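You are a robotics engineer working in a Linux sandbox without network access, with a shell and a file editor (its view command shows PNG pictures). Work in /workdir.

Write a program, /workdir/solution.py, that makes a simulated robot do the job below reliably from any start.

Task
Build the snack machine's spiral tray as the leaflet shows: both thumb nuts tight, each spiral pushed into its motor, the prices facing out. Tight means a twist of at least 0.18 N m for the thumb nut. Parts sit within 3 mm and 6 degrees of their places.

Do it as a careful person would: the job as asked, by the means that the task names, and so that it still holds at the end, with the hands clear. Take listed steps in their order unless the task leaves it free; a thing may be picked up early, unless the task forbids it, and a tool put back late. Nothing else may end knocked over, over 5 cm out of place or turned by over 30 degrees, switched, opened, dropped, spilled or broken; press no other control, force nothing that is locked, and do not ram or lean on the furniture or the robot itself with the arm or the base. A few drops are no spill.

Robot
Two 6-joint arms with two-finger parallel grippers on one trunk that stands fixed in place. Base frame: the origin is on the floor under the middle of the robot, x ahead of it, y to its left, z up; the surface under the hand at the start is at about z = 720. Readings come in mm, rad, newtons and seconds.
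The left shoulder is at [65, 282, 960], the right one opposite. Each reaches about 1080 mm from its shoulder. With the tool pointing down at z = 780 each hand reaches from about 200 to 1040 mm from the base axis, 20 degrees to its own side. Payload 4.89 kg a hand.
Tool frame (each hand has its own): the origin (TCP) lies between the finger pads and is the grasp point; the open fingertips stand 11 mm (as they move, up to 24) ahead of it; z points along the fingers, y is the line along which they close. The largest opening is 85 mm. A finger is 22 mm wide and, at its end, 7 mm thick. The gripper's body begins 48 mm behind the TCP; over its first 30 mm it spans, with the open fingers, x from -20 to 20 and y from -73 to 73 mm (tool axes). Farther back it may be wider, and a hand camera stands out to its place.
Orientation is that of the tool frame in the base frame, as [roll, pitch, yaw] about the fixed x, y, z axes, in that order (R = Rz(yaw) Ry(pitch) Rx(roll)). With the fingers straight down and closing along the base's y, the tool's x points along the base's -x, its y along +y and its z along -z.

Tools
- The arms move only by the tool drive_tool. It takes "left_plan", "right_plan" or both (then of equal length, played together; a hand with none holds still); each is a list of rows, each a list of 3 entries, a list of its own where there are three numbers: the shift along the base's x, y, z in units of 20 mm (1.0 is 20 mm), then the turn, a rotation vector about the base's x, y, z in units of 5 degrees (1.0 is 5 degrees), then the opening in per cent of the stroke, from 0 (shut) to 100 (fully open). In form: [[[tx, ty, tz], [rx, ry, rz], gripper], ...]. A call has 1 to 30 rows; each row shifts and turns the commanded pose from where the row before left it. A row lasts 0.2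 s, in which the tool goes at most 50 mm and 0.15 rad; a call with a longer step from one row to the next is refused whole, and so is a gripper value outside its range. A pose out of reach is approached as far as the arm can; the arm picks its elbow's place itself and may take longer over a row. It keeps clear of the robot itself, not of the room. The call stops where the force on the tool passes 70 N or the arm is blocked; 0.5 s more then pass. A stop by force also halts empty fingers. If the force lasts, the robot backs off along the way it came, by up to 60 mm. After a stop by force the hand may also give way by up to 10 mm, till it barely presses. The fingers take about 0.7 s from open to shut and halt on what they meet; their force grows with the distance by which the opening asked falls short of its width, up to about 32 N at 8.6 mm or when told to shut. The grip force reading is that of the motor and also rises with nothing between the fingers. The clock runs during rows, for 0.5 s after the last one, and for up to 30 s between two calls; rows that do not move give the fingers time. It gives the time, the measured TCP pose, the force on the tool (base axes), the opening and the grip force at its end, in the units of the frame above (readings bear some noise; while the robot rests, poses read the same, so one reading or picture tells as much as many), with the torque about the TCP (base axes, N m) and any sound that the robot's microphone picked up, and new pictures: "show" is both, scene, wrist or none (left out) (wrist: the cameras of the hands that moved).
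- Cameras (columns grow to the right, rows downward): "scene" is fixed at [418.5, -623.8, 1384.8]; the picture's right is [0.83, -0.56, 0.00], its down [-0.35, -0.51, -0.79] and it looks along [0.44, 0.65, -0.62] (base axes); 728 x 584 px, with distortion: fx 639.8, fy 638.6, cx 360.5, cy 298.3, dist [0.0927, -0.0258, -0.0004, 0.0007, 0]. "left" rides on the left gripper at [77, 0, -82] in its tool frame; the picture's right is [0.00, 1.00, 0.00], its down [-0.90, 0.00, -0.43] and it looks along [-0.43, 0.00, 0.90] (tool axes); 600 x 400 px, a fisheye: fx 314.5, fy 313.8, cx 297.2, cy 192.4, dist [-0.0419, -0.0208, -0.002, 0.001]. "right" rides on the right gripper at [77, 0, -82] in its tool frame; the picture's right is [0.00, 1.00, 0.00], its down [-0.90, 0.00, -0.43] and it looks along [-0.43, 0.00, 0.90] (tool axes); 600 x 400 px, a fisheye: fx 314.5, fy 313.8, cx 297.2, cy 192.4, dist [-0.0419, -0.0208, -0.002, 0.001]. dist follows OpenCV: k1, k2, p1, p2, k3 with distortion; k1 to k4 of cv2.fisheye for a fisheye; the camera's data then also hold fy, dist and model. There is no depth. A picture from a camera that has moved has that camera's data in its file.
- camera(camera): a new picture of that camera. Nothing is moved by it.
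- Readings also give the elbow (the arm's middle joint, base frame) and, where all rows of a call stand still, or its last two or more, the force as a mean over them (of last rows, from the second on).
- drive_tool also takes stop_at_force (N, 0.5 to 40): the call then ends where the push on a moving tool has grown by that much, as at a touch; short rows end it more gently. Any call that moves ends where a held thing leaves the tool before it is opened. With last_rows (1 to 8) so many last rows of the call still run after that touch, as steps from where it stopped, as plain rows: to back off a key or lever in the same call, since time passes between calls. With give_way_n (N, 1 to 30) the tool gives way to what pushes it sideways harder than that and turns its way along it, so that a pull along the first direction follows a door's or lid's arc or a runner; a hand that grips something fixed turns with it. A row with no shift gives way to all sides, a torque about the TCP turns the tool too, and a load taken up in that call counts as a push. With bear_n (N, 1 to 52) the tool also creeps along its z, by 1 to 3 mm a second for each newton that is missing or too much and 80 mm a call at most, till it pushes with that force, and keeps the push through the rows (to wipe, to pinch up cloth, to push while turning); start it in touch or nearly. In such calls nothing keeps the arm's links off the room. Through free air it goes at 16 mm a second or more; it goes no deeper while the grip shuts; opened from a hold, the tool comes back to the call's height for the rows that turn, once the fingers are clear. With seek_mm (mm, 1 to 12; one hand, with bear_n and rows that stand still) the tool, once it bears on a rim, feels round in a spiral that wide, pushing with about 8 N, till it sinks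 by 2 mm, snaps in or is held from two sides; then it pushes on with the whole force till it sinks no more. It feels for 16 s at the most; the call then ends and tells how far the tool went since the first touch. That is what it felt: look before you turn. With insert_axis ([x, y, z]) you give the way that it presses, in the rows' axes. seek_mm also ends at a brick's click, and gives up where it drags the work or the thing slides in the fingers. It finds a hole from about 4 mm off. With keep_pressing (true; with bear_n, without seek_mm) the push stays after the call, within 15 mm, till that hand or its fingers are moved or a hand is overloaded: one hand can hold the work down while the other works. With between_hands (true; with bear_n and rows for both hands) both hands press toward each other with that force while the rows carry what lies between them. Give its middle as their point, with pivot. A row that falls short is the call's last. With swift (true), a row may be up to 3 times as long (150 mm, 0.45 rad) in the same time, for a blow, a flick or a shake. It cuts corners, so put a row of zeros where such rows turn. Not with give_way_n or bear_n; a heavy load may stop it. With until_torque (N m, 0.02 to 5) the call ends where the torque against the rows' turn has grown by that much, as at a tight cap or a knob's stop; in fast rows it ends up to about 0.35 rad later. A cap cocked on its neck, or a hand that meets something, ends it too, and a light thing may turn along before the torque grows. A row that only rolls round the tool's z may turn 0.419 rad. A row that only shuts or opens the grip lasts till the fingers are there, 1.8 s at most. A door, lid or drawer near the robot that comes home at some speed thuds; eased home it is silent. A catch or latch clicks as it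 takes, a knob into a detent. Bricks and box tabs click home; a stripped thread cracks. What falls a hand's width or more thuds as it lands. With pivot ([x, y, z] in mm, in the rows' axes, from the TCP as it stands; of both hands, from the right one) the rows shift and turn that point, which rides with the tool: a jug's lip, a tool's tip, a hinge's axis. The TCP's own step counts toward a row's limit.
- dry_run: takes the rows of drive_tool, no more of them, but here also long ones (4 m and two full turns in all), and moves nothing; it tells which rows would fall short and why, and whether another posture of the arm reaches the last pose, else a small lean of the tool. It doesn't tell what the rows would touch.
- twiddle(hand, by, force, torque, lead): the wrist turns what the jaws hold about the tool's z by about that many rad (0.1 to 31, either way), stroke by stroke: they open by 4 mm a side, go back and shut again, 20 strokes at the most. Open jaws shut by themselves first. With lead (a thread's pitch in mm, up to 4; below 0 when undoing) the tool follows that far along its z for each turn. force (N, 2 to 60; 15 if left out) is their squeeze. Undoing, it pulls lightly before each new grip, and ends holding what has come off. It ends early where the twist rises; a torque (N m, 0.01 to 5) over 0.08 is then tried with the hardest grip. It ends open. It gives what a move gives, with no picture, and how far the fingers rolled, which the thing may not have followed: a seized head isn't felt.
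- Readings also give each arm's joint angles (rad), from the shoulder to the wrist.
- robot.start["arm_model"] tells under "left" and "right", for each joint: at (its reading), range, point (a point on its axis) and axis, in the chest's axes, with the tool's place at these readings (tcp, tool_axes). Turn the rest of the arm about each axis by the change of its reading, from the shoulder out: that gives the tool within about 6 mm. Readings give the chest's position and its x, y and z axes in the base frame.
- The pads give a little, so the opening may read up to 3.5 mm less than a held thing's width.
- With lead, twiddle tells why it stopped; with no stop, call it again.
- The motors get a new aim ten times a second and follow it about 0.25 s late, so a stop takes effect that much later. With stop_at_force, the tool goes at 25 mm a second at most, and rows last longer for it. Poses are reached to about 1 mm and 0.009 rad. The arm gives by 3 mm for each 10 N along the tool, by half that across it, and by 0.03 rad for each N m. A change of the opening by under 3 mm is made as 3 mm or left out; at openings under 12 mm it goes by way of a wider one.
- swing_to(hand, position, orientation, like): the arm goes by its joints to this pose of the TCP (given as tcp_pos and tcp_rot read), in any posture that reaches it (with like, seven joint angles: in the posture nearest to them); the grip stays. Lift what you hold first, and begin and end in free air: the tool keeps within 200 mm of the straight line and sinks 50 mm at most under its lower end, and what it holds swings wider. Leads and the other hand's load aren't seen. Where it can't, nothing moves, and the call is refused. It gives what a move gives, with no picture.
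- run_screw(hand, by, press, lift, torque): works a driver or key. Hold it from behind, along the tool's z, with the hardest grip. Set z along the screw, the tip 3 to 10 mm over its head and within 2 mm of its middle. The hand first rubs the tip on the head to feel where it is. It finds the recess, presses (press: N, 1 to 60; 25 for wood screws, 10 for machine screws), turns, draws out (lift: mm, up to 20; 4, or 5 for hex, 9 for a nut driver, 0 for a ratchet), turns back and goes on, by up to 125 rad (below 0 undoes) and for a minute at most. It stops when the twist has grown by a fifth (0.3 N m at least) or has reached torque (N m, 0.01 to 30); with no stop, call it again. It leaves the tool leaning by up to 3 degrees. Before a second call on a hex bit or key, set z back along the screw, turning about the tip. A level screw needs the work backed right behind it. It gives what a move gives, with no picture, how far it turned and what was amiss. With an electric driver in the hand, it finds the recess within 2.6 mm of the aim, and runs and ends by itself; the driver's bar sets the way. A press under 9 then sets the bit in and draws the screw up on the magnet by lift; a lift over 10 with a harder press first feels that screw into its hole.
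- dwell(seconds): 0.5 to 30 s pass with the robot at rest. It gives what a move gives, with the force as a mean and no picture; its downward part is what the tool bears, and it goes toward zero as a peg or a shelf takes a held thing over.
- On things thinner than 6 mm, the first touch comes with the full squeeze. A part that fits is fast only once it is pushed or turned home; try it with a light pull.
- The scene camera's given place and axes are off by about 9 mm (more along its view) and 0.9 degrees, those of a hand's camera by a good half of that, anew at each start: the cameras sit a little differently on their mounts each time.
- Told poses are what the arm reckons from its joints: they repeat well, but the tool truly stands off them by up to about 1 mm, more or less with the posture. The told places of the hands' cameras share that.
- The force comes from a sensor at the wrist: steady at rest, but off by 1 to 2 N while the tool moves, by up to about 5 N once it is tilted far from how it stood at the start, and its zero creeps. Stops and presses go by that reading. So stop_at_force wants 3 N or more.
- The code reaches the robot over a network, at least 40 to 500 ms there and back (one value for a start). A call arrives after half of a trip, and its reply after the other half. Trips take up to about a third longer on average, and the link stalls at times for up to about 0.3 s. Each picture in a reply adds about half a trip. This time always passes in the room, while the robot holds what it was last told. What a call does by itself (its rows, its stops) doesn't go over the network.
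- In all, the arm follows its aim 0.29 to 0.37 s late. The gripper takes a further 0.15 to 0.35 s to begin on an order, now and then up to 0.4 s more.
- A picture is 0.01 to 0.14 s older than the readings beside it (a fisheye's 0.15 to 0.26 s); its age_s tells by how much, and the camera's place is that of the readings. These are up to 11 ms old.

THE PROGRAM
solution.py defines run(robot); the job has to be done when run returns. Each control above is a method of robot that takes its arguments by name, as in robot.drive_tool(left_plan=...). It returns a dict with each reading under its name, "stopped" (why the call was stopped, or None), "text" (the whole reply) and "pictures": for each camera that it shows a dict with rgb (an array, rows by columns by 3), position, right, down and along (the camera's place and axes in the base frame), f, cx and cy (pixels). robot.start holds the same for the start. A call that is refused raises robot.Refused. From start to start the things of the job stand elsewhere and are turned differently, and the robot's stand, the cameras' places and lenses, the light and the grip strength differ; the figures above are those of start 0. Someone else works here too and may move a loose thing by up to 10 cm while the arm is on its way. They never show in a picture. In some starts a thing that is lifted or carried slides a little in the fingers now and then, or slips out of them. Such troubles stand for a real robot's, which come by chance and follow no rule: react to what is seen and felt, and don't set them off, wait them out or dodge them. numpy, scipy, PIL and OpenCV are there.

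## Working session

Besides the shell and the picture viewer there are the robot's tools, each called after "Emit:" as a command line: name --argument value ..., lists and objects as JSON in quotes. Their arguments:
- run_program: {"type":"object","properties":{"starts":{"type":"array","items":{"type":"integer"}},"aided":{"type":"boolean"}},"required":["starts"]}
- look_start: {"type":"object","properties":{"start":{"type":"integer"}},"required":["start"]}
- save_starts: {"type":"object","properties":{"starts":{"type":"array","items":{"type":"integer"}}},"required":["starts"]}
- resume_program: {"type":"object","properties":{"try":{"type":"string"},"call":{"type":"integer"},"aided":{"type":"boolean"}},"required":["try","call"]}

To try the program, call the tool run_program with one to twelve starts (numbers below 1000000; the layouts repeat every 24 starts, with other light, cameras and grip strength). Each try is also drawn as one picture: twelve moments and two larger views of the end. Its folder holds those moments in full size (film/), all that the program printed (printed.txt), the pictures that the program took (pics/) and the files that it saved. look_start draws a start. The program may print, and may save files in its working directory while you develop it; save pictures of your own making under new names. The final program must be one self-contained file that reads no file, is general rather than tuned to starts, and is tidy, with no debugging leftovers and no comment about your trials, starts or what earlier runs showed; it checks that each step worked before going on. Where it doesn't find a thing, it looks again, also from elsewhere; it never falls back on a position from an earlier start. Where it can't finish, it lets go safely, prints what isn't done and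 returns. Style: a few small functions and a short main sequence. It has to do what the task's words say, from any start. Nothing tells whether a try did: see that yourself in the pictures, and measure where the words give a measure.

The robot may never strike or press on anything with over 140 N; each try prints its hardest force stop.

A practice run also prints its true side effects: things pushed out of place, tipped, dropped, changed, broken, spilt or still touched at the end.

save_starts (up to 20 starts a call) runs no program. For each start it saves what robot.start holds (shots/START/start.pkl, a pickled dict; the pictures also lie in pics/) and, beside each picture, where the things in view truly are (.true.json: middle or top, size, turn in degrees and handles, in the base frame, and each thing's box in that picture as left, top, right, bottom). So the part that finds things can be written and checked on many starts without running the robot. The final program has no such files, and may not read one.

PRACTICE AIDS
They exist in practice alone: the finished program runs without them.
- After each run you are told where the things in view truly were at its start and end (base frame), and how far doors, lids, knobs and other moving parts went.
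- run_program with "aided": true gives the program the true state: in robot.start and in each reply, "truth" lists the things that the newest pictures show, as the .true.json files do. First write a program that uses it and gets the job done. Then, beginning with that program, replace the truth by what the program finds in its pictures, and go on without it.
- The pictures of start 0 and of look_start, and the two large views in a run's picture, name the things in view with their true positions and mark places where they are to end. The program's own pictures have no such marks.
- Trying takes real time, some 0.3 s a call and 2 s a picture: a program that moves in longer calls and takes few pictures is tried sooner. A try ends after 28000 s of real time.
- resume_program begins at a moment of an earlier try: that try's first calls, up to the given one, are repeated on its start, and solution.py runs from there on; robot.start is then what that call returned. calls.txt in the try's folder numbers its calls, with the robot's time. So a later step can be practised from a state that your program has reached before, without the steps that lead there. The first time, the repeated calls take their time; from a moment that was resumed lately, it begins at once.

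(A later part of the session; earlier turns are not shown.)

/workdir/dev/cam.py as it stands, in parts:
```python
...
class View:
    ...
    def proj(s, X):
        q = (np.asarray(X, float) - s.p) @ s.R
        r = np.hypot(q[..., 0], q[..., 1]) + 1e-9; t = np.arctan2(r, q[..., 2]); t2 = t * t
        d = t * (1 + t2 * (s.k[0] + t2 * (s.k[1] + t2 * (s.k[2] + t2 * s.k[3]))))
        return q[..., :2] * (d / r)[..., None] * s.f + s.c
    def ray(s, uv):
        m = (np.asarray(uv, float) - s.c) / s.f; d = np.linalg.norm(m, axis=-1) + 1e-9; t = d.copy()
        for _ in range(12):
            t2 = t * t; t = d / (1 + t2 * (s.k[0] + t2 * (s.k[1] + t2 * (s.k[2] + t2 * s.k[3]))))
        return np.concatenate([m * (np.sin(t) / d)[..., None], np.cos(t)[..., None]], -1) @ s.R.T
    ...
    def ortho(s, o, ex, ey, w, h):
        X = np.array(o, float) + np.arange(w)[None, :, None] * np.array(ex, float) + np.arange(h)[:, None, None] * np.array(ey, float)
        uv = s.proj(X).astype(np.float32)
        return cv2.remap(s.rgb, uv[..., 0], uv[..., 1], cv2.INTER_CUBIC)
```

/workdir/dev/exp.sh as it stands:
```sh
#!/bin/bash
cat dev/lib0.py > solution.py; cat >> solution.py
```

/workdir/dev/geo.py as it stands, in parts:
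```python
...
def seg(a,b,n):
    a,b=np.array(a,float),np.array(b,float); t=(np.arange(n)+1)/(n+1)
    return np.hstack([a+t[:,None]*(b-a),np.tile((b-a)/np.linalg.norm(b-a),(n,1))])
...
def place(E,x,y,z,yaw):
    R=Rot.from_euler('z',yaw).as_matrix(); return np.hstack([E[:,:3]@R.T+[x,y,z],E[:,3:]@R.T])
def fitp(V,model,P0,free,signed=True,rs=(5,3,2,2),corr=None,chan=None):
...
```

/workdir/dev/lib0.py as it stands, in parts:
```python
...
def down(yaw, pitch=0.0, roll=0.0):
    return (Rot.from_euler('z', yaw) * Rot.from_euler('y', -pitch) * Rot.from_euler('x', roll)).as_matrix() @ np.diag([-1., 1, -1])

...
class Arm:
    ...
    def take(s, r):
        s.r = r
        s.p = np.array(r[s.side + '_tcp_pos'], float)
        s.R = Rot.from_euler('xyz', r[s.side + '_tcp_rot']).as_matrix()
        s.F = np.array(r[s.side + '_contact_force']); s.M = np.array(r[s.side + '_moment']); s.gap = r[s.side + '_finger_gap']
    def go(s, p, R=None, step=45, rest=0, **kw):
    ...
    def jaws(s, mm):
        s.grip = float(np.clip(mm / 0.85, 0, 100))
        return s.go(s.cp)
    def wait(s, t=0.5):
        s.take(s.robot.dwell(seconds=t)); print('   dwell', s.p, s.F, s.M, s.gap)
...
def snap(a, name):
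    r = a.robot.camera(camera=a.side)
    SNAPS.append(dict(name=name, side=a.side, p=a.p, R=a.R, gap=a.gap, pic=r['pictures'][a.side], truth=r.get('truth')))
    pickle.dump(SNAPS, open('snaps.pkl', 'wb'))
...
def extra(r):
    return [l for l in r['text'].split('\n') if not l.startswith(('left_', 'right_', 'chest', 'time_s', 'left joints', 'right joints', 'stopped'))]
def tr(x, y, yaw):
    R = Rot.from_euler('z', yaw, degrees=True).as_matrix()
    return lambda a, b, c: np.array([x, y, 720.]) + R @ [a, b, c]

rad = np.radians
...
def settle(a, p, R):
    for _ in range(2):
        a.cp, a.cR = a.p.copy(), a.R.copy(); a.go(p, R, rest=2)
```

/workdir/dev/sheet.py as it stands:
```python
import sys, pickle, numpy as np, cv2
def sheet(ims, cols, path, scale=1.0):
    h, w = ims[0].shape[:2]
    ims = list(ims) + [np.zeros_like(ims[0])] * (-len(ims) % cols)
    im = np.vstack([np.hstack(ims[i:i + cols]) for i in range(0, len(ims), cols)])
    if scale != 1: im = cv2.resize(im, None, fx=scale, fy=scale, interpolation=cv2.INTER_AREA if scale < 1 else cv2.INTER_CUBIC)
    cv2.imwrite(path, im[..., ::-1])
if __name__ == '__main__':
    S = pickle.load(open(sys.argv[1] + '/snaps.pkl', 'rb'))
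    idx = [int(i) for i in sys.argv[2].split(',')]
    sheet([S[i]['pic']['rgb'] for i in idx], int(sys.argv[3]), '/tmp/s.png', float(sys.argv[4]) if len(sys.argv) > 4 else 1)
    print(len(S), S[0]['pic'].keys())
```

View /tmp/s.png

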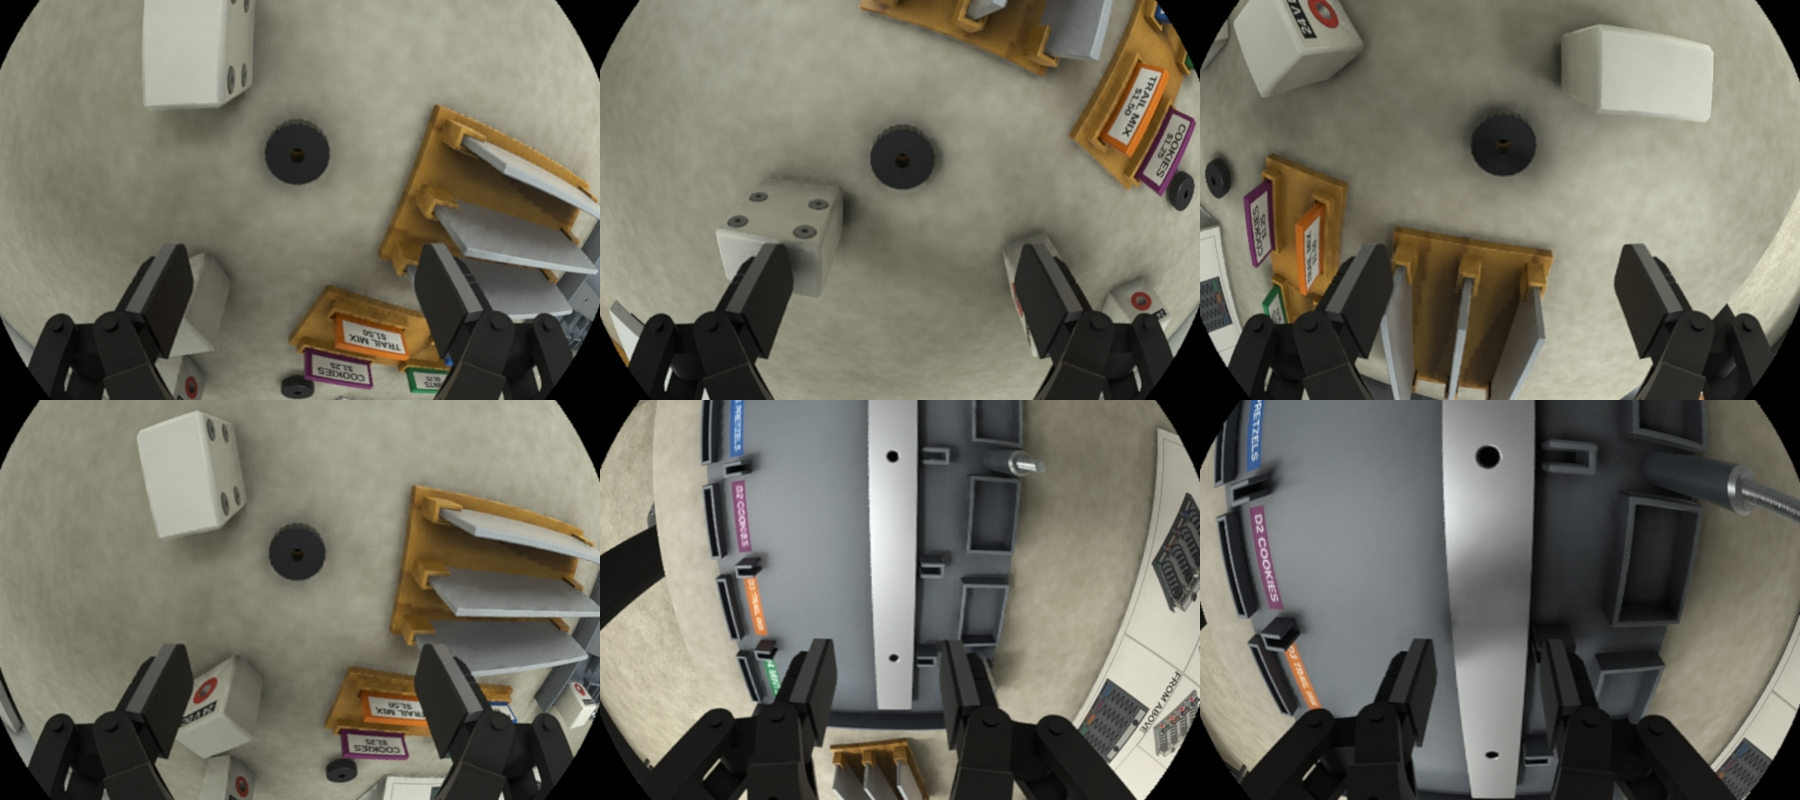

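```bash
cd /workdir; cat > /tmp/f.py <<'E'
import sys; sys.path.insert(0,'dev')
from geo import *
S=pickle.load(open('runs/010_start0/snaps.pkl','rb'))
V=[View(s,np.load('dev/corr2.npy')) for s in S[:4]]
def circ(x,y,z,r,n=40,sg=1):
    a=np.arange(n)*2*np.pi/n
    return np.c_[x+r*np.cos(a),y+r*np.sin(a),np.full(n,z),-np.sin(a)*sg,np.cos(a)*sg,np.zeros(n)]
ims=[]
for v in V:
    ims.append(np.clip(v.ortho([772-25,-283+25,734],[.1,0,0],[0,-.1,0],500,500)*2.2,0,255).astype(np.uint8))
from sheet import sheet; sheet(ims,4,'/tmp/s.png')
V=[View(s,np.load('dev/corr1.npy')) for s in S[4:]]
def bar(P): return place(np.vstack([circ(0,75,P['z'],P['r'],16),circ(0,-75,P['z'],P['r'],16),seg((P['w']/2,100,P['z']),(P['w']/2,-100,P['z']),20),seg((-P['w']/2,-100,P['z']),(-P['w']/2,100,P['z']),20)]),P['x'],P['y'],720,np.radians(P['yaw']))
P=dict(x=751,y=138,yaw=1,z=18,r=3.6,w=29)
P,_=fitp(V,bar,P,['x','y','yaw','z','r','w'],signed=False)
E
python /tmp/f.py
```

```text
{'x': 750.57, 'y': 138.02, 'yaw': 1.32, 'z': 17.28, 'r': 3.7, 'w': 30.12} None 144 0.25
```

View /tmp/s.png

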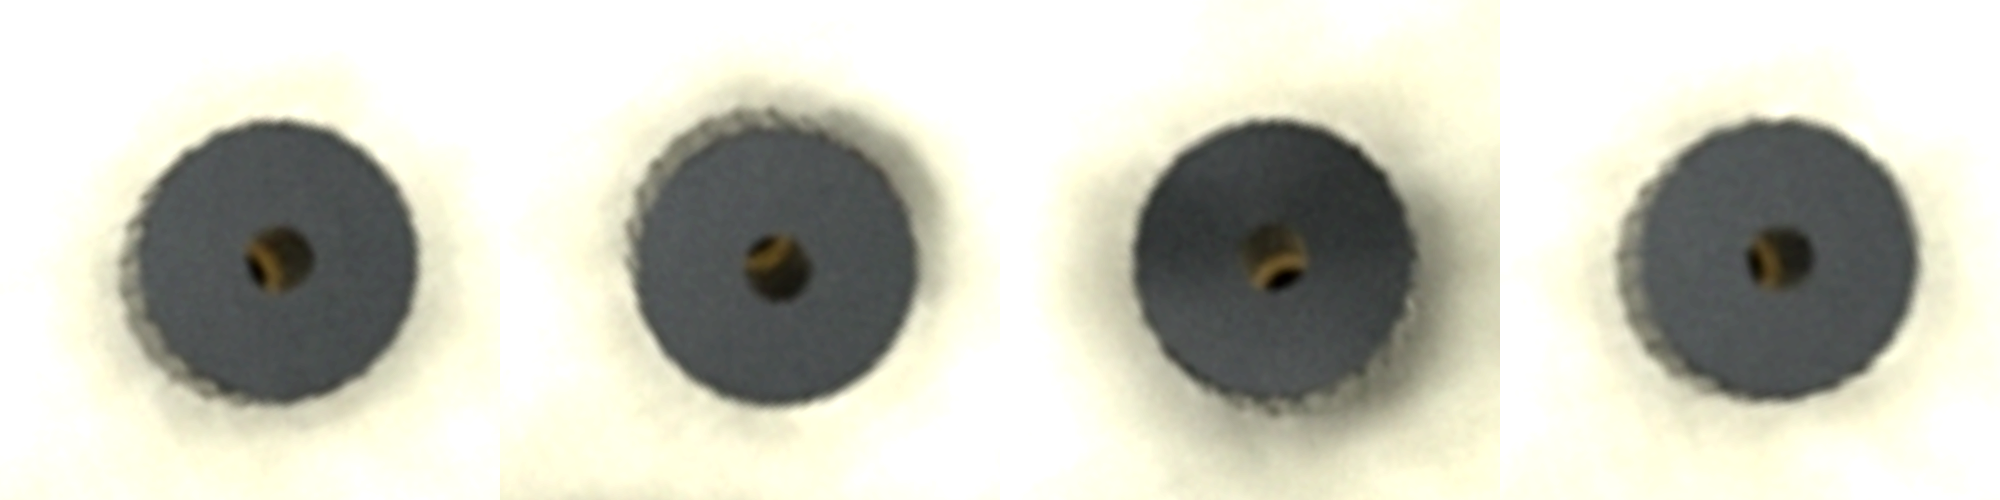

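```bash
cd /workdir; cat > /tmp/f.py <<'E'
import sys; sys.path.insert(0,'dev')
from geo import *
from sheet import sheet
ims=[]
c=np.array([775,-284,720.])
S=pickle.load(open('runs/009_start0/snaps.pkl','rb'))[:1]+pickle.load(open('runs/005_start0/snaps.pkl','rb'))
L=[]
for s in S:
    v=View(s,np.load('dev/corr2.npy')); uv=v.proj(c+[0,0,8]); d=c-v.p
    if 20<uv[0]<580 and 20<uv[1]<330: L.append((np.degrees(np.arctan2(np.hypot(*d[:2]),-d[2])),np.linalg.norm(d),v))
L.sort(key=lambda t:-t[0]/t[1]**.7)
for a,r,v in L[:8]:
    d=c-v.p; d/=np.linalg.norm(d); ex=np.cross(d,[0,0,1]); ex/=np.linalg.norm(ex); ey=np.cross(d,ex)
    o=c+[0,0,8]-25*ex-25*ey
    im=np.clip(v.ortho(o,ex/8,ey/8,400,400)*1.4,0,255).astype(np.uint8).copy()
    for z,rr in((16,14),(0,14)):
        t=np.linspace(0,6.28,40); X=c+np.c_[rr*np.cos(t),rr*np.sin(t),0*t+z]; ray=X-v.p; X=v.p+ray*(((o-v.p)@d)/(ray@d))[:,None]
        for q in np.c_[(X-o)@ex,(X-o)@ey]*8: cv2.circle(im,tuple(q.astype(int)),1,(255,0,0) if z else (0,255,0),-1)
    print(round(a),round(r)); ims.append(im)
sheet(ims,4,'/tmp/s.png')
E
python /tmp/f.py
```

```text
53 272
38 199
36 180
63 438
45 275
48 317
37 243
52 399
```

View /tmp/s.png

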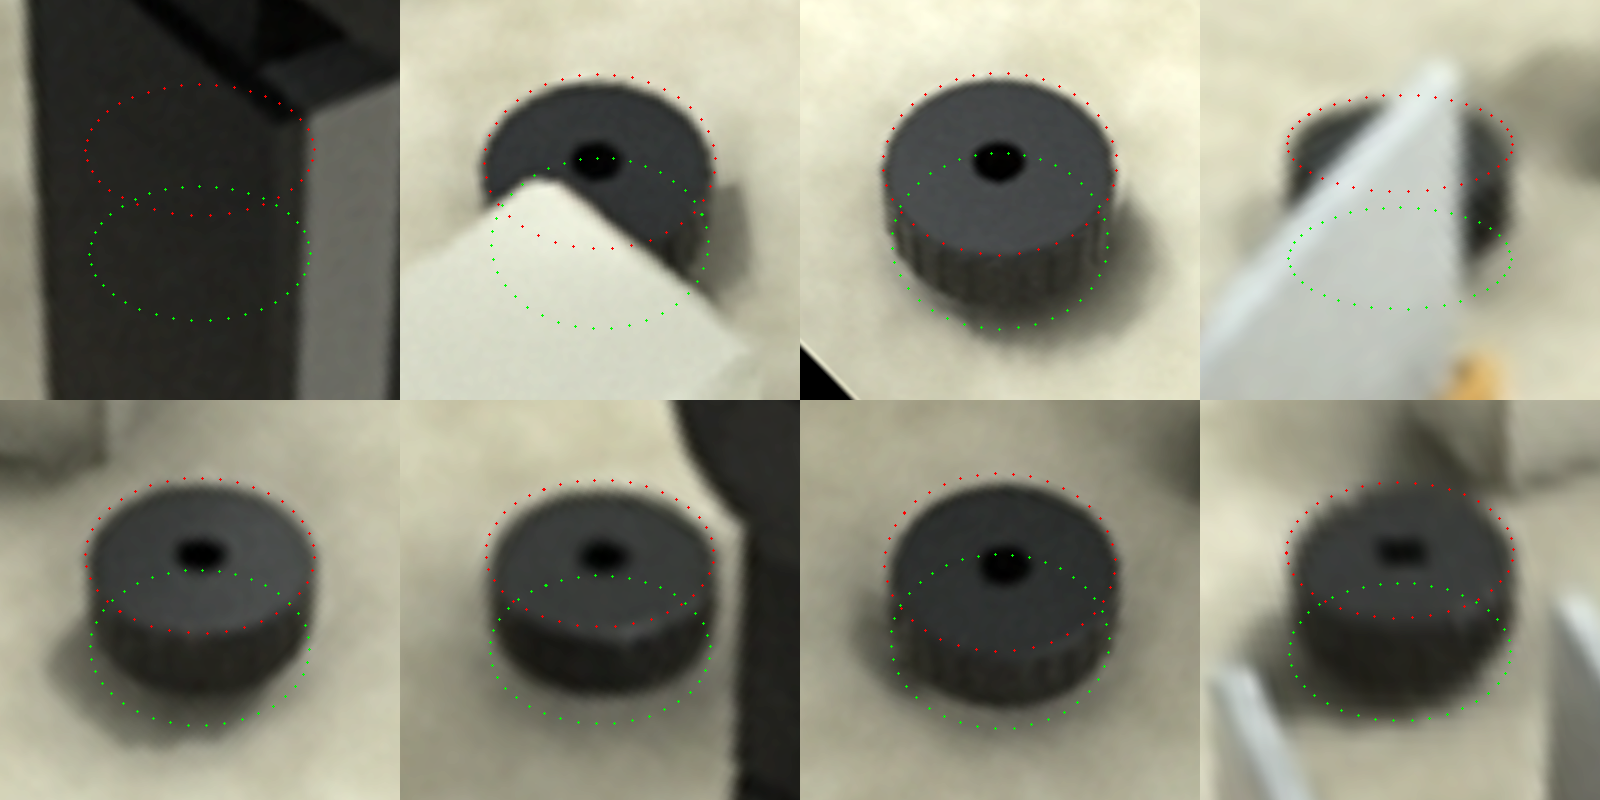

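```bash
cd /workdir; dev/exp.sh <<'E'
def run(robot):
    L, R = Arm(robot, 'left'), Arm(robot, 'right')
    L.grip = 42/.85
    T = tr(721.45, 138.37, 1.06); B = tr(750.57, 138.02, 1.32)
    L.go(B(0, 25, 70), down(rad(-88.68))); settle(L, B(0, 25, 70), down(rad(-88.68)))
    L.go(B(0, 25, 31.5), step=15, rest=2); L.jaws(0)
    L.go(B(0, 25, 130), rest=2); snap(L, 'up')
    L.go(T(95, 25, 130), down(rad(-88.94))); L.go(T(95, 25, 116)); settle(L, T(95, 25, 116), down(rad(-88.94))); snap(L, 'hover')
    L.go(T(95, 25, 84), step=2, stop_at_force=5); snap(L, 'down')
    L.jaws(45); L.go(L.cp + [0, 0, 100], rest=2); snap(L, 'after')
    L.go([550, 450, 1000], down(0))
    T = tr(721.3, 139.4, 1.18)
    R.jaws(45)
    R.go([774.8, -284.1, 790], down(0.5)); settle(R, [774.8, -284.1, 790], down(0.5))
    R.go([774.8, -284.1, 747], step=15, rest=2); R.jaws(0); snap(R, 'nut')
    R.go([774.8, -284.1, 900], rest=2); snap(R, 'nut up')
    R.go(T(95, -75, 180), down(0.5)); R.go(T(95, -75, 118)); settle(R, T(95, -75, 118), down(0.5)); snap(R, 'hover')
    R.go(T(95, -75, 100), step=2, stop_at_force=4); snap(R, 'down')
E
```

```text
(no output)
```

Emit:
resume_program --try "runs/010_start0" --call 79 --aided true

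```text
start 0: the program ran to its end; ended at 224 s after 34 calls; force stops 0; side effects: vt nut1 is still touched; picture: runs/011_start0/film.png
truly, at the start (base frame, mm): spiral tray middle [815.0, 136.0, 763.0], turned -89.0 degrees; spiral motor middle [745.0, -340.0, 748.0], turned 26.0 degrees; spiral motor middle [600.0, -231.0, 748.0], turned 113.0 degrees; spiral motor middle [880.0, -304.0, 748.0], turned -36.0 degrees; spiral motor middle [999.0, -281.0, 748.0], turned -140.0 degrees; clamp bar middle [604.0, 184.0, 726.0], turned -72.0 degrees; wire spiral middle [627.0, 492.0, 750.0], turned 173.0 degrees; wire spiral middle [706.0, 483.0, 750.0], turned 173.0 degrees; wire spiral middle [786.0, 474.0, 750.0], turned 173.0 degrees; wire spiral middle [865.0, 465.0, 750.0], turned 173.0 degrees; lane divider middle [710.0, -158.0, 754.0], turned 15.0 degrees; lane divider middle [744.0, -149.0, 754.0], turned 15.0 degrees; lane divider middle [778.0, -141.0, 754.0], turned 15.0 degrees; blue price tag middle [843.0, -103.0, 744.0], turned -86.0 degrees; purple price tag middle [889.0, -191.0, 744.0], turned -86.0 degrees; orange price tag middle [849.0, -193.0, 744.0], turned -86.0 degrees
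truly, at the end (base frame, mm): spiral tray middle [722.0, 138.0, 763.0], turned -89.0 degrees; spiral motor middle [745.0, -340.0, 748.0], turned 26.0 degrees; spiral motor middle [818.0, 27.0, 754.0], turned -88.0 degrees; spiral motor middle [880.0, -304.0, 748.0], turned -36.0 degrees; spiral motor middle [999.0, -281.0, 748.0], turned -140.0 degrees; clamp bar middle [816.0, 140.0, 788.0], turned -89.0 degrees; wire spiral middle [627.0, 492.0, 750.0], turned 173.0 degrees; wire spiral middle [706.0, 483.0, 750.0], turned 173.0 degrees; wire spiral middle [786.0, 474.0, 750.0], turned 173.0 degrees; wire spiral middle [865.0, 465.0, 750.0], turned 173.0 degrees; lane divider middle [710.0, -158.0, 754.0], turned 15.0 degrees; lane divider middle [744.0, -149.0, 754.0], turned 15.0 degrees; lane divider middle [778.0, -141.0, 754.0], turned 15.0 degrees; blue price tag middle [843.0, -103.0, 744.0], turned -86.0 degrees; purple price tag middle [889.0, -191.0, 744.0], turned -86.0 degrees; orange price tag middle [849.0, -193.0, 744.0], turned -86.0 degrees
-0.1] [-0.2  0.3  0.6] F [-0.4  0.2 -1.9] M [ 0.01 -0.06  0.02] gap 30.1  185.2 
l [816.  165.1 836. ] err [-0.1 -0.2  0.4] [ 0.  -0.1 -0.4] F [-0.3  0.5 -2.2] M [-0.01 -0.06  0.01] gap 30.1  186.7 
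l [816.  165.1 836. ] err [ 0.3 -0.3 -0.3] [ 0.1 -0.1  0.2] F [-0.9 -0.2 -2.4] M [ 0.09 -0.14  0.01] gap 30.1  188.2 
l [816.  165.1 804. ] err [-0.1  0.5  3.4] [-0.3 -0.   0. ] F [-0.3 -0.1 -1.5] M [-0.02 -0.06  0.03] gap 30.1 stopped in row 16 (left hand): the force on the tool changed by as much as was asked; the commanded pose now lies on the row's line, as far along as the tool got 192.6 
l [815.9 165.6 807.4] err [0.1 0.  0.3] [ 0.  -0.1  0. ] F [-0.8  0.2  0.9] M [-0.03 -0.12  0.03] gap 45.5  194.3 
l [815.9 165.6 907.4] err [ 0.2 -0.3  0.2] [ 0.  -0.1  0. ] F [-0.2  0.1 -0.5] M [-0.02 -0.03 -0.01] gap 45.5  196.2 
l [ 550  450 1000] err [ 0.7 -1.  -0.8] [ 0.2  0.5 -0. ] F [0.1 0.2 0.1] M [-0.03 -0.01  0.  ] gap 45.5  200.9 
r [ 700.8 -298.7  950.4] err [0. 0. 0.] [0. 0. 0.] F [ 0.3  0.2 -0.2] M [-0.05  0.06  0.  ] gap 44.8  202.6 
r [ 774.8 -284.1  790. ] err [-0.6  0.1 -0.4] [-0.   0.1 -0. ] F [ 0.3  0.8 -0.1] M [-0.13  0.04  0.  ] gap 44.8  204.3 
r [ 774.8 -284.1  790. ] err [ 0.4 -0.7  0.3] [-0.  -0.1 -0.1] F [0.  0.5 0.1] M [-0.1  0.   0. ] gap 44.8  205.8 
r [ 774.8 -284.1  790. ] err [-0.1  0.8  0.6] [-0.  -0.1 -0.1] F [ 0.5  0.3 -0.5] M [-0.05  0.07  0.01] gap 44.8  207.3 
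r [ 774.8 -284.1  747. ] err [ 0.5  0.8 -0.3] [-0.  -0.1 -0.1] F [0.  0.3 0. ] M [-0.05  0.01  0.01] gap 44.8  209.2 
r [ 774.8 -284.1  747. ] err [ 0.5  0.8 -0.2] [-0.  -0.1 -0.1] F [0.1 0.4 0.2] M [-0.06  0.02  0.01] gap 27.6  211.4 
r [ 774.8 -284.1  900. ] err [0.  0.7 0.2] [-0.  -0.1 -0.1] F [ 0.7  0.3 -0.8] M [-0.05  0.1   0.  ] gap 27.6  213.8 
r [817.8  66.4 900. ] err [0.7 0.1 0.4] [-0.1  0.1  0.4] F [ 0.3  0.4 -0.2] M [-0.1   0.05  0.  ] gap 27.6  216.5 
r [817.8  66.4 838. ] err [ 0.3  0.2 -0.3] [ 0.2  0.1 -0.1] F [0.8 0.6 0.1] M [-0.1   0.12  0.  ] gap 27.6  217.8 
r [817.8  66.4 838. ] err [ 0.3  0.1 -0.4] [ 0.2  0.1 -0.1] F [0.7 0.7 0.2] M [-0.13  0.12  0.02] gap 27.6  219.3 
r [817.8  66.4 838. ] err [0.2 0.2 0.8] [-0.1 -0.3  0.5] F [ 0.9  0.5 -0.5] M [-0.07  0.13  0.01] gap 27.6  220.8 
r [817.8  66.4 820. ] err [ 0.2 -0.1 11.7] [-0.1 -0.3  0.5] F [ 0.4  0.5 -0.8] M [-0.08  0.07 -0.01] gap 27.3 stopped in row 7 (right hand): the force on the tool changed by as much as was asked; the commanded pose now lies on the row's line, as far along as the tool got 223.2
```

```bash
cd /workdir; python dev/sheet.py runs/011_start0 1,2,3,4,6,7 3; tail -3 runs/011_start0/calls.txt
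```

```text
8 dict_keys(['position', 'right', 'down', 'along', 'f', 'cx', 'cy', 'fy', 'dist', 'model', 'age_s', 'rgb'])
111 221.1 s camera
112 223.2 s drive_tool
113 223.4 s camera
```

View /tmp/s.png

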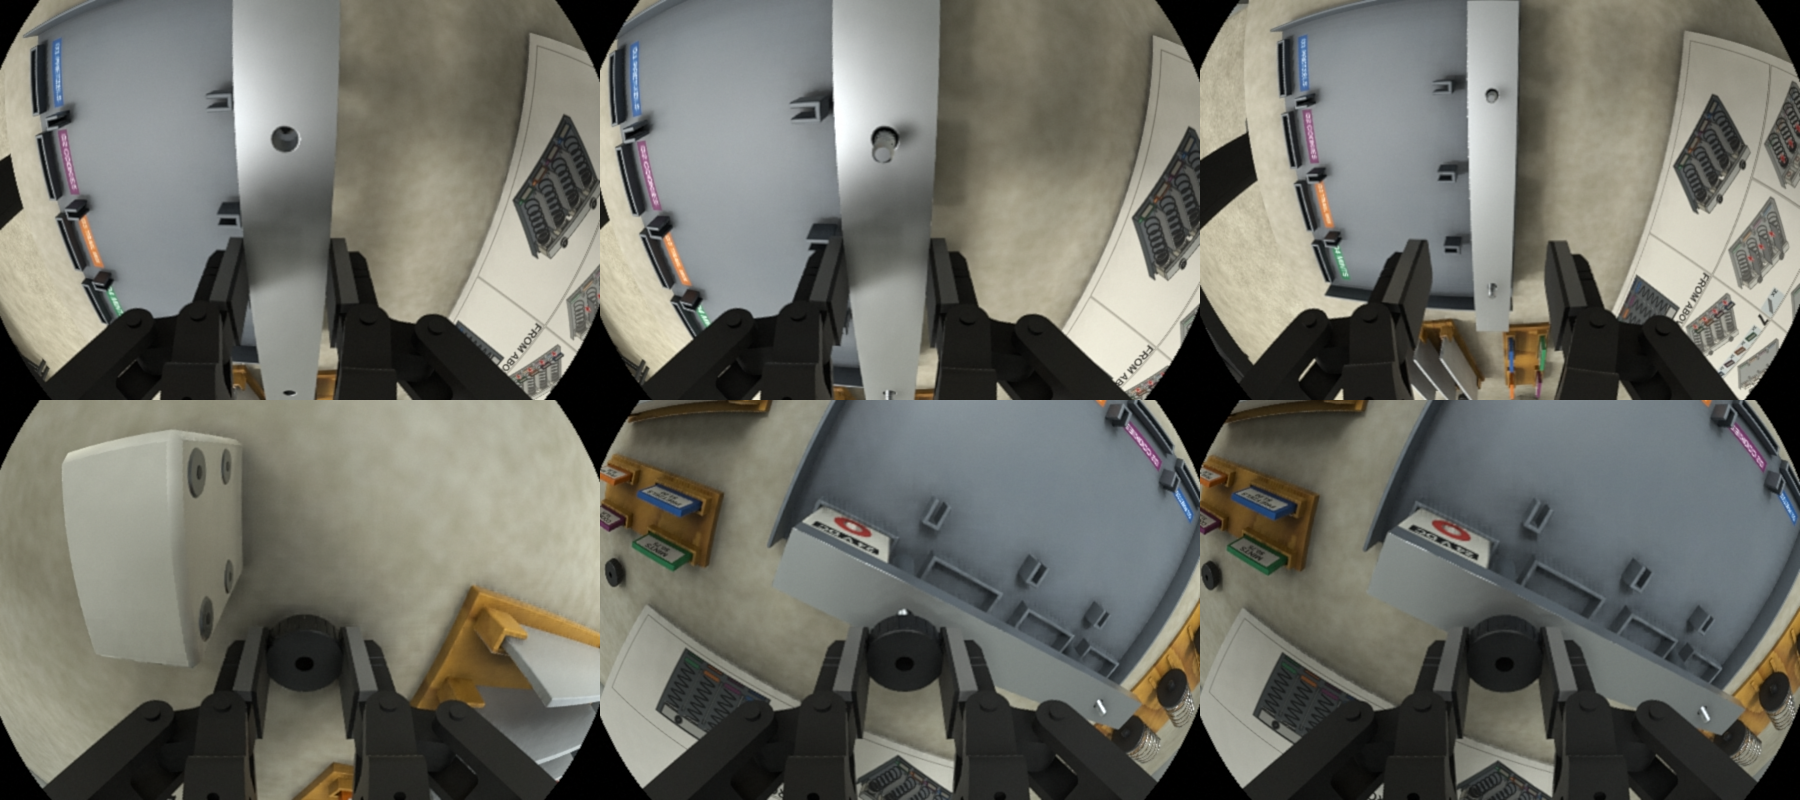

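```bash
cd /workdir; dev/exp.sh <<'E'
def tw(a, **kw):
    r = a.robot.twiddle(hand=a.side, **kw); a.take(r); a.cp, a.cR = a.p.copy(), a.R.copy()
    print('tw', kw, a.p, r[a.side + '_tcp_rot'], 'F', a.F, 'M', a.M, 'gap', a.gap, r['stopped'] or '', r['time_s'], extra(r), [k for k in r if not k.startswith(('left', 'right'))]); return r
def run(robot):
    L, R = Arm(robot, 'left'), Arm(robot, 'right')
    R.grip = 0
    tw(R, by=6.3, force=15, torque=0.3, lead=1.0); snap(R, 'a')
    for i in range(3):
        tw(R, by=31, force=15, torque=0.3, lead=1.0); snap(R, 'a')
E
```

```text
(no output)
```

Emit:
resume_program --try "runs/011_start0" --call 113 --aided true

```text
start 0: the program ran to its end; ended at 413 s after 8 calls; force stops 0; side effects: none; picture: runs/012_start0/film.png
truly, at the start (base frame, mm): spiral tray middle [815.0, 136.0, 763.0], turned -89.0 degrees; spiral motor middle [745.0, -340.0, 748.0], turned 26.0 degrees; spiral motor middle [600.0, -231.0, 748.0], turned 113.0 degrees; spiral motor middle [880.0, -304.0, 748.0], turned -36.0 degrees; spiral motor middle [999.0, -281.0, 748.0], turned -140.0 degrees; clamp bar middle [604.0, 184.0, 726.0], turned -72.0 degrees; wire spiral middle [627.0, 492.0, 750.0], turned 173.0 degrees; wire spiral middle [706.0, 483.0, 750.0], turned 173.0 degrees; wire spiral middle [786.0, 474.0, 750.0], turned 173.0 degrees; wire spiral middle [865.0, 465.0, 750.0], turned 173.0 degrees; lane divider middle [710.0, -158.0, 754.0], turned 15.0 degrees; lane divider middle [744.0, -149.0, 754.0], turned 15.0 degrees; lane divider middle [778.0, -141.0, 754.0], turned 15.0 degrees; blue price tag middle [843.0, -103.0, 744.0], turned -86.0 degrees; purple price tag middle [889.0, -191.0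, 744.0], turned -86.0 degrees; orange price tag middle [849.0, -193.0, 744.0], turned -86.0 degrees
truly, at the end (base frame, mm): spiral tray middle [722.0, 138.0, 763.0], turned -89.0 degrees; spiral motor middle [745.0, -340.0, 748.0], turned 26.0 degrees; spiral motor middle [818.0, 27.0, 754.0], turned -88.0 degrees; spiral motor middle [880.0, -304.0, 748.0], turned -36.0 degrees; spiral motor middle [999.0, -281.0, 748.0], turned -140.0 degrees; clamp bar middle [816.0, 140.0, 788.0], turned -89.0 degrees; wire spiral middle [627.0, 492.0, 750.0], turned 173.0 degrees; wire spiral middle [706.0, 483.0, 750.0], turned 173.0 degrees; wire spiral middle [786.0, 474.0, 750.0], turned 173.0 degrees; wire spiral middle [865.0, 465.0, 750.0], turned 173.0 degrees; lane divider middle [710.0, -158.0, 754.0], turned 15.0 degrees; lane divider middle [744.0, -149.0, 754.0], turned 15.0 degrees; lane divider middle [778.0, -141.0, 754.0], turned 15.0 degrees; blue price tag middle [843.0, -103.0, 744.0], turned -86.0 degrees; purple price tag middle [889.0, -191.0, 744.0], turned -86.0 degrees; orange price tag middle [849.0, -193.0, 744.0], turned -86.0 degrees
tw {'by': 6.3, 'force': 15, 'torque': 0.3, 'lead': 1.0} [817.5  65.6 831.4] [-3.135, 0.005, -2.651] F [-0.1  0.   0. ] M [0.   0.   0.01] gap 41.3  253.8 ['fingers rolled: 6.301', 'strokes: 4'] ['stopped', 'text', 'time_s', 'chest position', 'chest axes', 'fingers rolled', 'strokes', 'truth', 'pictures']
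tw {'by': 31, 'force': 15, 'torque': 0.3, 'lead': 1.0} [817.3  65.2 828.9] [-3.131, -0.002, 1.003] F [ 0.1  0.6 -0.2] M [-0.1   0.03  0.02] gap 41.3  323.5 ['fingers rolled: 18.326', 'strokes: 7'] ['stopped', 'text', 'time_s', 'chest position', 'chest axes', 'fingers rolled', 'strokes', 'truth', 'pictures']
tw {'by': 31, 'force': 15, 'torque': 0.3, 'lead': 1.0} [817.3  65.3 826.6] [-3.136, 0.002, 1.007] F [-0.2 -0.3 -0.3] M [ 0.02 -0.03  0.01] gap 41.3  389.5 ['fingers rolled: 15.708', 'strokes: 6'] ['stopped', 'text', 'time_s', 'chest position', 'chest axes', 'fingers rolled', 'strokes', 'truth', 'pictures']
tw {'by': 31, 'force': 15, 'torque': 0.3, 'lead': 1.0} [817.5  65.3 826.9] [3.135, -0.002, -2.496] F [ 0.1 -0.1 -0.5] M [-0.01  0.04  0.01] gap 41.3 the twist at the wrist rose to the torque asked for 413.0 ['fingers rolled: 0.122', 'strokes: 2'] ['stopped', 'text', 'time_s', 'chest position', 'chest axes', 'fingers rolled', 'strokes', 'truth', 'pictures']
```

```bash
cd /workdir; python dev/sheet.py runs/012_start0 0,1,2,3 2; tail -3 runs/012_start0/calls.txt; cat runs/012_start0/printed.txt
```

```text
4 dict_keys(['position', 'right', 'down', 'along', 'f', 'cx', 'cy', 'fy', 'dist', 'model', 'age_s', 'rgb'])
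119 389.7 s camera
120 413.0 s twiddle
121 413.2 s camera
tw {'by': 6.3, 'force': 15, 'torque': 0.3, 'lead': 1.0} [817.5  65.6 831.4] [-3.135, 0.005, -2.651] F [-0.1  0.   0. ] M [0.   0.   0.01] gap 41.3  253.8 ['fingers rolled: 6.301', 'strokes: 4'] ['stopped', 'text', 'time_s', 'chest position', 'chest axes', 'fingers rolled', 'strokes', 'truth', 'pictures']
tw {'by': 31, 'force': 15, 'torque': 0.3, 'lead': 1.0} [817.3  65.2 828.9] [-3.131, -0.002, 1.003] F [ 0.1  0.6 -0.2] M [-0.1   0.03  0.02] gap 41.3  323.5 ['fingers rolled: 18.326', 'strokes: 7'] ['stopped', 'text', 'time_s', 'chest position', 'chest axes', 'fingers rolled', 'strokes', 'truth', 'pictures']
tw {'by': 31, 'force': 15, 'torque': 0.3, 'lead': 1.0} [817.3  65.3 826.6] [-3.136, 0.002, 1.007] F [-0.2 -0.3 -0.3] M [ 0.02 -0.03  0.01] gap 41.3  389.5 ['fingers rolled: 15.708', 'strokes: 6'] ['stopped', 'text', 'time_s', 'chest position', 'chest axes', 'fingers rolled', 'strokes', 'truth', 'pictures']
tw {'by': 31, 'force': 15, 'torque': 0.3, 'lead': 1.0} [817.5  65.3 826.9] [3.135, -0.002, -2.496] F [ 0.1 -0.1 -0.5] M [-0.01  0.04  0.01] gap 41.3 the twist at the wrist rose to the torque asked for 413.0 ['fingers rolled: 0.122', 'strokes: 2'] ['stopped', 'text', 'time_s', 'chest position', 'chest axes', 'fingers rolled', 'strokes', 'truth', 'pictures']
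```

View /tmp/s.png

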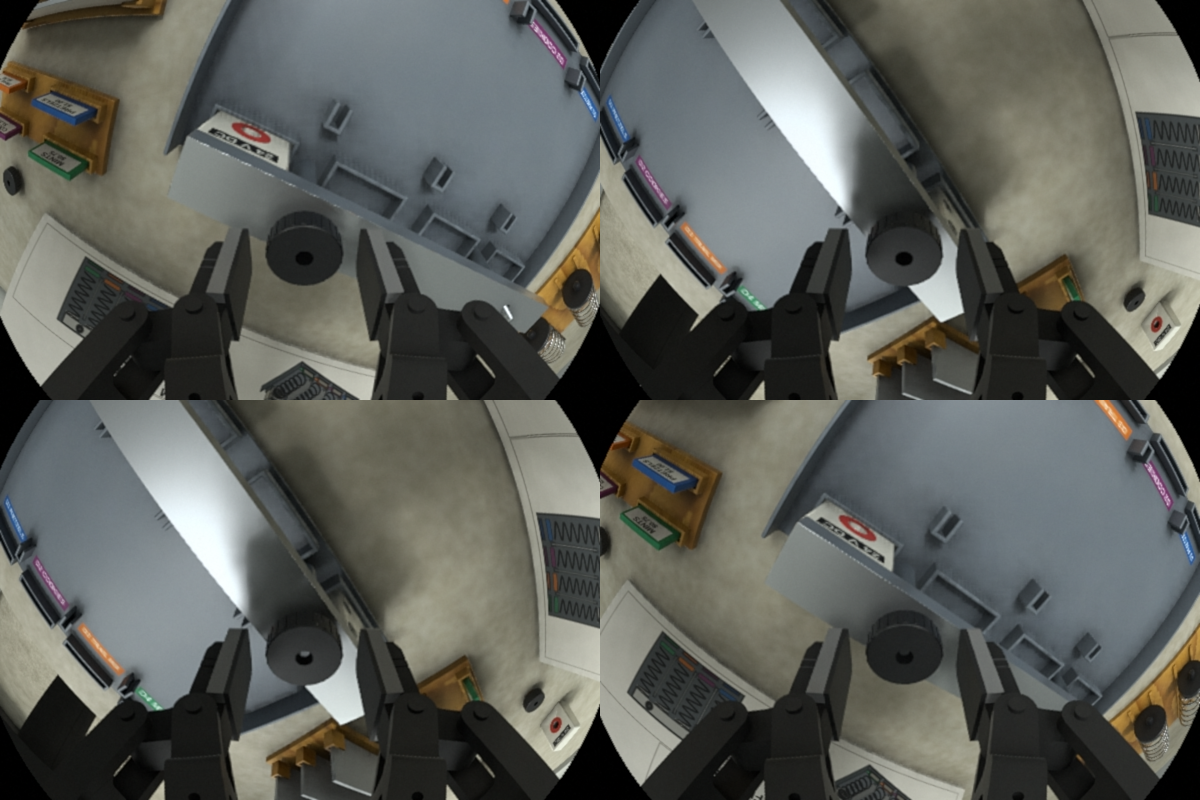

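```bash
cd /workdir; cat > /tmp/f.py <<'E'
import sys; sys.path.insert(0,'dev')
from geo import *
S=pickle.load(open('runs/011_start0/snaps.pkl','rb'))[6:]+pickle.load(open('runs/012_start0/snaps.pkl','rb'))
V=[View(s,np.load('dev/corr2.npy')) for s in S]
def circ(x,y,z,r,n=40,sg=1):
    a=np.arange(n)*2*np.pi/n
    return np.c_[x+r*np.cos(a),y+r*np.sin(a),np.full(n,z),-np.sin(a)*sg,np.cos(a)*sg,np.zeros(n)]
for v,z in zip(V,(107,100,95,92,90,89)):
    def m(P):
        E=circ(P['x'],P['y'],720+P['z'],13.8,60); d=v.p[:2]-[P['x'],P['y']]
        return np.vstack([E[(E[:,:2]-[P['x'],P['y']])@d<0], circ(P['x'],P['y'],720+P['z'],3.2,20)])
    fitp([v],m,dict(x=817.8,y=66.4,z=z),['z'],signed=False,rs=(5,3,2))
# racks
S=pickle.load(open('runs/004_start0/snaps.pkl','rb')); print([s['name'] for s in S])
E
python /tmp/f.py; cat dev/geo2.py | head -60; cat dev/geo3.py | head -60
```

```text
{'z': 106.24} None 49 0.26
{'z': 99.56} None 50 0.24
{'z': 94.11} None 50 0.74
{'z': 92.37} None 50 0.26
{'z': 89.69} None 48 0.38
{'z': 88.6} None 46 0.38
['tray', 'tray', 'tray', 'tray', 'tray', 'tray', 'tray', 'tray', 'tray', 'tray', 'tray', 'tray', 'front', 'front', 'front', 'front', 'front', 'front', 'back', 'back', 'bar', 'bar', 'spiral', 'spiral', 'spiral', 'spiral', 'spiral', 'tray', 'tray', 'tray', 'motor', 'motor', 'motor', 'motor', 'nut', 'nut', 'tags', 'tags', 'div', 'div']
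import sys; sys.path.insert(0,'dev')
from geo import *
S5=pickle.load(open('runs/005_start0/snaps.pkl','rb')); cl=np.load('dev/corr1.npy')
P={'x': 814.39, 'y': 136.72, 'yaw': 1.18, 'pitch': 75.0, 'px':95,'c1':56,'c2':-80,'pz': 19.05, 'pw': 34.62, 'ph': 52.61, 'piw': 29.32, 'pih': 47.23, 'sx': -107.87, 'sz': 16.12, 'sw': 11.11, 'sh': 58.28, 'siw': 6.35, 'sih': 53.38, 'co': 10.22, 'ci': 5.1, 'cz': 23.07, 'e1': 63.12, 'e2': -86.98, 'i1': 60.59, 'i2': -84.49}
VR=[View(s) for s in S5[:6]]
Q,cr=fitp(VR,tray,P,['x','y','yaw'],corr=np.zeros(6),rs=(9,7,5,3,2,2))
np.save('dev/corr2.npy',cr)
VR=[View(s,cr) for s in S5[:19]]; VL=[View(s,cl) for s in S[:27]]
def circ(c,r,ax='z',a0=0,a1=360,n=24):
    t=np.radians(np.linspace(a0,a1,n,endpoint=False)); C,Sn,Z=np.cos(t),np.sin(t),0*t
    return np.c_[c[0]+r*C,c[1]+r*Sn,c[2]+Z,-Sn,C,Z] if ax=='z' else np.c_[c[0]+Z,c[1]+r*C,c[2]+r*Sn,Z,-Sn,C]
tp=lambda E:place(E,P['x'],P['y'],720,np.radians(P['yaw']))
print('labels'); fitp(VL[:17],lambda p:tp(np.vstack([rect(p['x'],(i-1.5)*75,p['z'],p['w'],p['h']) for i in (1,)])),dict(x=-88,z=6,w=13,h=56),list('xzwh'),chan=lambda a:a[...,0]-a[...,2])
print('wall outer top'); fitp(VL[:12],lambda p:tp(np.vstack([seg((-110,-p['y'],p['z']),(110,-p['y'],p['z']),20),seg((110,p['y'],p['z']),(-110,p['y'],p['z']),20)])),dict(y=156,z=26),list('yz'),signed=False)
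print('wall inner top'); fitp(VL[:12],lambda p:tp(np.vstack([seg((-110,p['y'],p['z']),(110,p['y'],p['z']),20),seg((110,-p['y'],p['z']),(-110,-p['y'],p['z']),20)])),dict(y=153,z=26),list('yz'),rs=(2,2))
print('bar'); B,_=fitp(VL[20:22]+VL[:3],lambda p:place(np.vstack([rect(0,0,p['z'],p['w'],p['h'],(4,30)),circ((0,p['a'],p['z']),p['r'])*[1,1,1,-1,-1,-1],circ((0,-p['a'],p['z']),p['r'])*[1,1,1,-1,-1,-1]]),p['x'],p['y'],720,np.radians(p['t'])),dict(x=604,y=184,t=18,z=12,w=30,h=270,a=75,r=3.5),list('xytzwhar'),signed=False,rs=(3,2,2))
red=lambda a:a[...,0]-a[...,1]
print('ring'); M,_=fitp(VR[9:11],lambda p:place(np.vstack([circ((-14,0,p['z']),p['r'],'x')*[1,1,1,-1,-1,-1],circ((-14,0,p['z']),p['q'],'x')]),p['x'],p['y'],720,np.radians(54)),dict(x=880,y=-304,z=26,r=11,q=5.5),list('xyzrq'),signed=False,chan=red,rs=(4,3,2,2))
print('hub'); H,_=fitp(VL[24:26],lambda p:place(np.vstack([circ((0,0,p['z']),p['r'],'x',170,370)]),p['x'],p['y'],720,np.radians(-97)),dict(x=619,y=425,z=30,r=25),list('xyzr'),signed=False,rs=(6,3,2,2))
def draw(v,E,X,r=80,k=3):
    u=v.proj(X); im=cv2.resize(cv2.getRectSubPix(v.rgb,(2*r,2*r),tuple(u)),None,fx=k,fy=k,interpolation=cv2.INTER_CUBIC)
    for q in (v.proj(E[:,:3])-u)*k+r*k-.5: cv2.circle(im,tuple(np.round(q*16).astype(int)),16,(255,0,255),-1,cv2.LINE_AA,4)
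    return im[::-1,::-1,::-1]
if __name__=='__main__':
    sp=place(np.vstack([circ((0,0,H['z']),25,'x'),circ((-6,0,H['z']),25,'x'),circ((0,0,H['z']),4.5,'x'),circ((15,0,H['z']),3,'x',n=10),circ((-152,0,H['z']),25,'x')]),H['x'],H['y'],720,np.radians(-97))
    st=tp(np.vstack([circ((95,75,z),r,n=14) for z,r in((6,7),(60,7),(62,7),(86,3))]+[circ((95,-75,z),r,n=14) for z,r in((6,7),(60,7),(62,7),(86,3))]+[seg((-116,-156,26),(115,-156,26),60),seg((-116,156,26),(115,156,26),60),seg((-116,-156,6),(-116,156,6),60),seg((115,-156,6),(115,156,6),60)]))
    a=[draw(VL[i],sp,[620,430,750]) for i in (23,24,25)]+[draw(VL[26],sp,[636,560,750])]
    b=[draw(VL[19],st,[908,214,770]),draw(VL[3],st,[908,260,760]),draw(VL[16],st,[700,270,730]),draw(VL[17],st,[700,270,730])]
    cv2.imwrite('pics/a.png',np.vstack([np.hstack(a),np.hstack(b)]))
    for i in (11,12):
        v=VR[i]; g=cv2.cvtColor(v.ortho([800,-220,734],[0,-.25,0],[-.25,0,0],400,400),cv2.COLOR_RGB2GRAY); n,l,s,c=cv2.connectedComponentsWithStats((g<55).astype(np.uint8)); print(s[1:][s[1:,4]>2000]/4)
import sys; sys.path.insert(0,'dev')
import io,contextlib
with contextlib.redirect_stdout(io.StringIO()):
    from geo2 import *
def face(v,c,yaw,w,h,k=8,step=5,up=(0,0,1)):
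    a=np.radians(yaw); ey=np.array([-np.sin(a),np.cos(a),0]); up=np.array(up,float)
    im=v.ortho(np.array(c)+ey*w/2+up*(h-4),-ey/k,-up/k,int(w*k),int(h*k)).copy()
    for y in range(-int(w/2)//step*step,int(w/2),step): cv2.line(im,(int((w/2-y)*k),0),(int((w/2-y)*k),8 if y%(2*step) else 16),(255,0,255))
    for z in range(0,h,step): cv2.line(im,(0,int((h-4-z)*k)),(8 if z%(2*step) else 16,int((h-4-z)*k)),(255,0,255))
    cv2.line(im,(int(w/2*k),0),(int(w/2*k),30),(255,255,0))
    return im[:,:,::-1]
d=lambda a:np.array([np.cos(np.radians(a)),np.sin(np.radians(a)),0])
a=[face(VR[9],np.array([880.29,-303.03,720])-14*d(54),54,60,64,7),face(VR[6],np.array([600,-230,720])+14*d(203),23,60,64,7),face(VR[17],np.array([843,-102,720])-2.5*d(4),4,70,64,7),face(VR[16],np.array([843,-102,720])+2.5*d(4),184,70,64,7)]
top=lambda v,c,yaw,w,h,k,z:face(v,np.array([c[0],c[1],720+z])-d(yaw)*(h/2-4),yaw,w,h,k,10,d(yaw))
b=[top(VR[14],(866,-146),4,180,112,4,8),top(VR[18],(744,-148),15,180,112,4,8)]
b=np.hstack(b); b=np.pad(b,((0,0),(0,1820-b.shape[1]),(0,0)))
cv2.imwrite('pics/a.png',np.vstack([np.hstack(a),b]))
S3=pickle.load(open('runs/003_start0/snaps.pkl','rb')); W=[View(dict(pic=r['pictures']['left']),cl) for n,r in S3[:5]]
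def tri(obs):
    return least_squares(lambda X:np.concatenate([W[i].proj(X)-np.array(u)/1.6 for i,u in obs]),[1000,100,750.]).x.round(0)
print('leaflet BL',tri([(1,(527,115)),(2,(1677-960,133)),(3,(540,853-640)),(4,(1727-960,866-640))]),'BR',tri([(1,(68,150)),(2,(1137-960,116)),(3,(17,866-640)),(4,(1079-960,842-640))]),'TL',W[1].ray(np.array([517,551])/1.6),W[1].p, 'TR',W[1].ray(np.array([46,470])/1.6))
N,_=fitp(VR[11:13],lambda p:place(circ((0,0,p['z']),p['r'],n=40)*[1,1,1,-1,-1,-1],p['x'],p['y'],720,0),dict(x=772,y=-283,z=14,r=14),list('xyzr'),chan=lambda a:-a.mean(2),rs=(6,3,2,2))
N,_=fitp(VR[11:14],lambda p:place(circ((0,0,p['z']),p['r'],n=20)*[1,1,1,-1,-1,-1],p['x'],p['y'],720,0),dict(N,r=3),list('xyzr'),signed=False,rs=(3,2,2))
```

```bash
cd /workdir
python dev/geo2.py | grep -A1 hub; dev/exp.sh <<'E'
def run(robot):
    L, R = Arm(robot, 'left'), Arm(robot, 'right')
    R.grip = 41/.85; L.grip = 45/.85
    R.go(R.cp + [0, 0, 120]); R.go([500, -400, 1000], down(0.3))
    L.jaws(66)
    H = tr(619, 425, -97)
    L.go(H(-12, 0, 150), down(rad(-97)), rest=2); settle(L, H(-12, 0, 150), down(rad(-97))); snap(L, 'over')
    L.go(H(-11, 0, 46), step=15, rest=2); snap(L, 'at'); L.jaws(0); snap(L, 'held')
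    L.go(H(-11, 0, 170), rest=2); L.wait(); snap(L, 'up')
    T = tr(721.45, 138.37, 1.06)
    L.go(T(50, -112.5, 170), down(rad(1.06)))
    L.go(T(50, -112.5, 60), step=20); settle(L, T(50, -112.5, 60), down(rad(1.06))); snap(L, 'hover')
E
```

```text
hub
{'x': 618.72, 'y': 424.46, 'z': 30.99, 'r': 24.06} None 47 0.24
```

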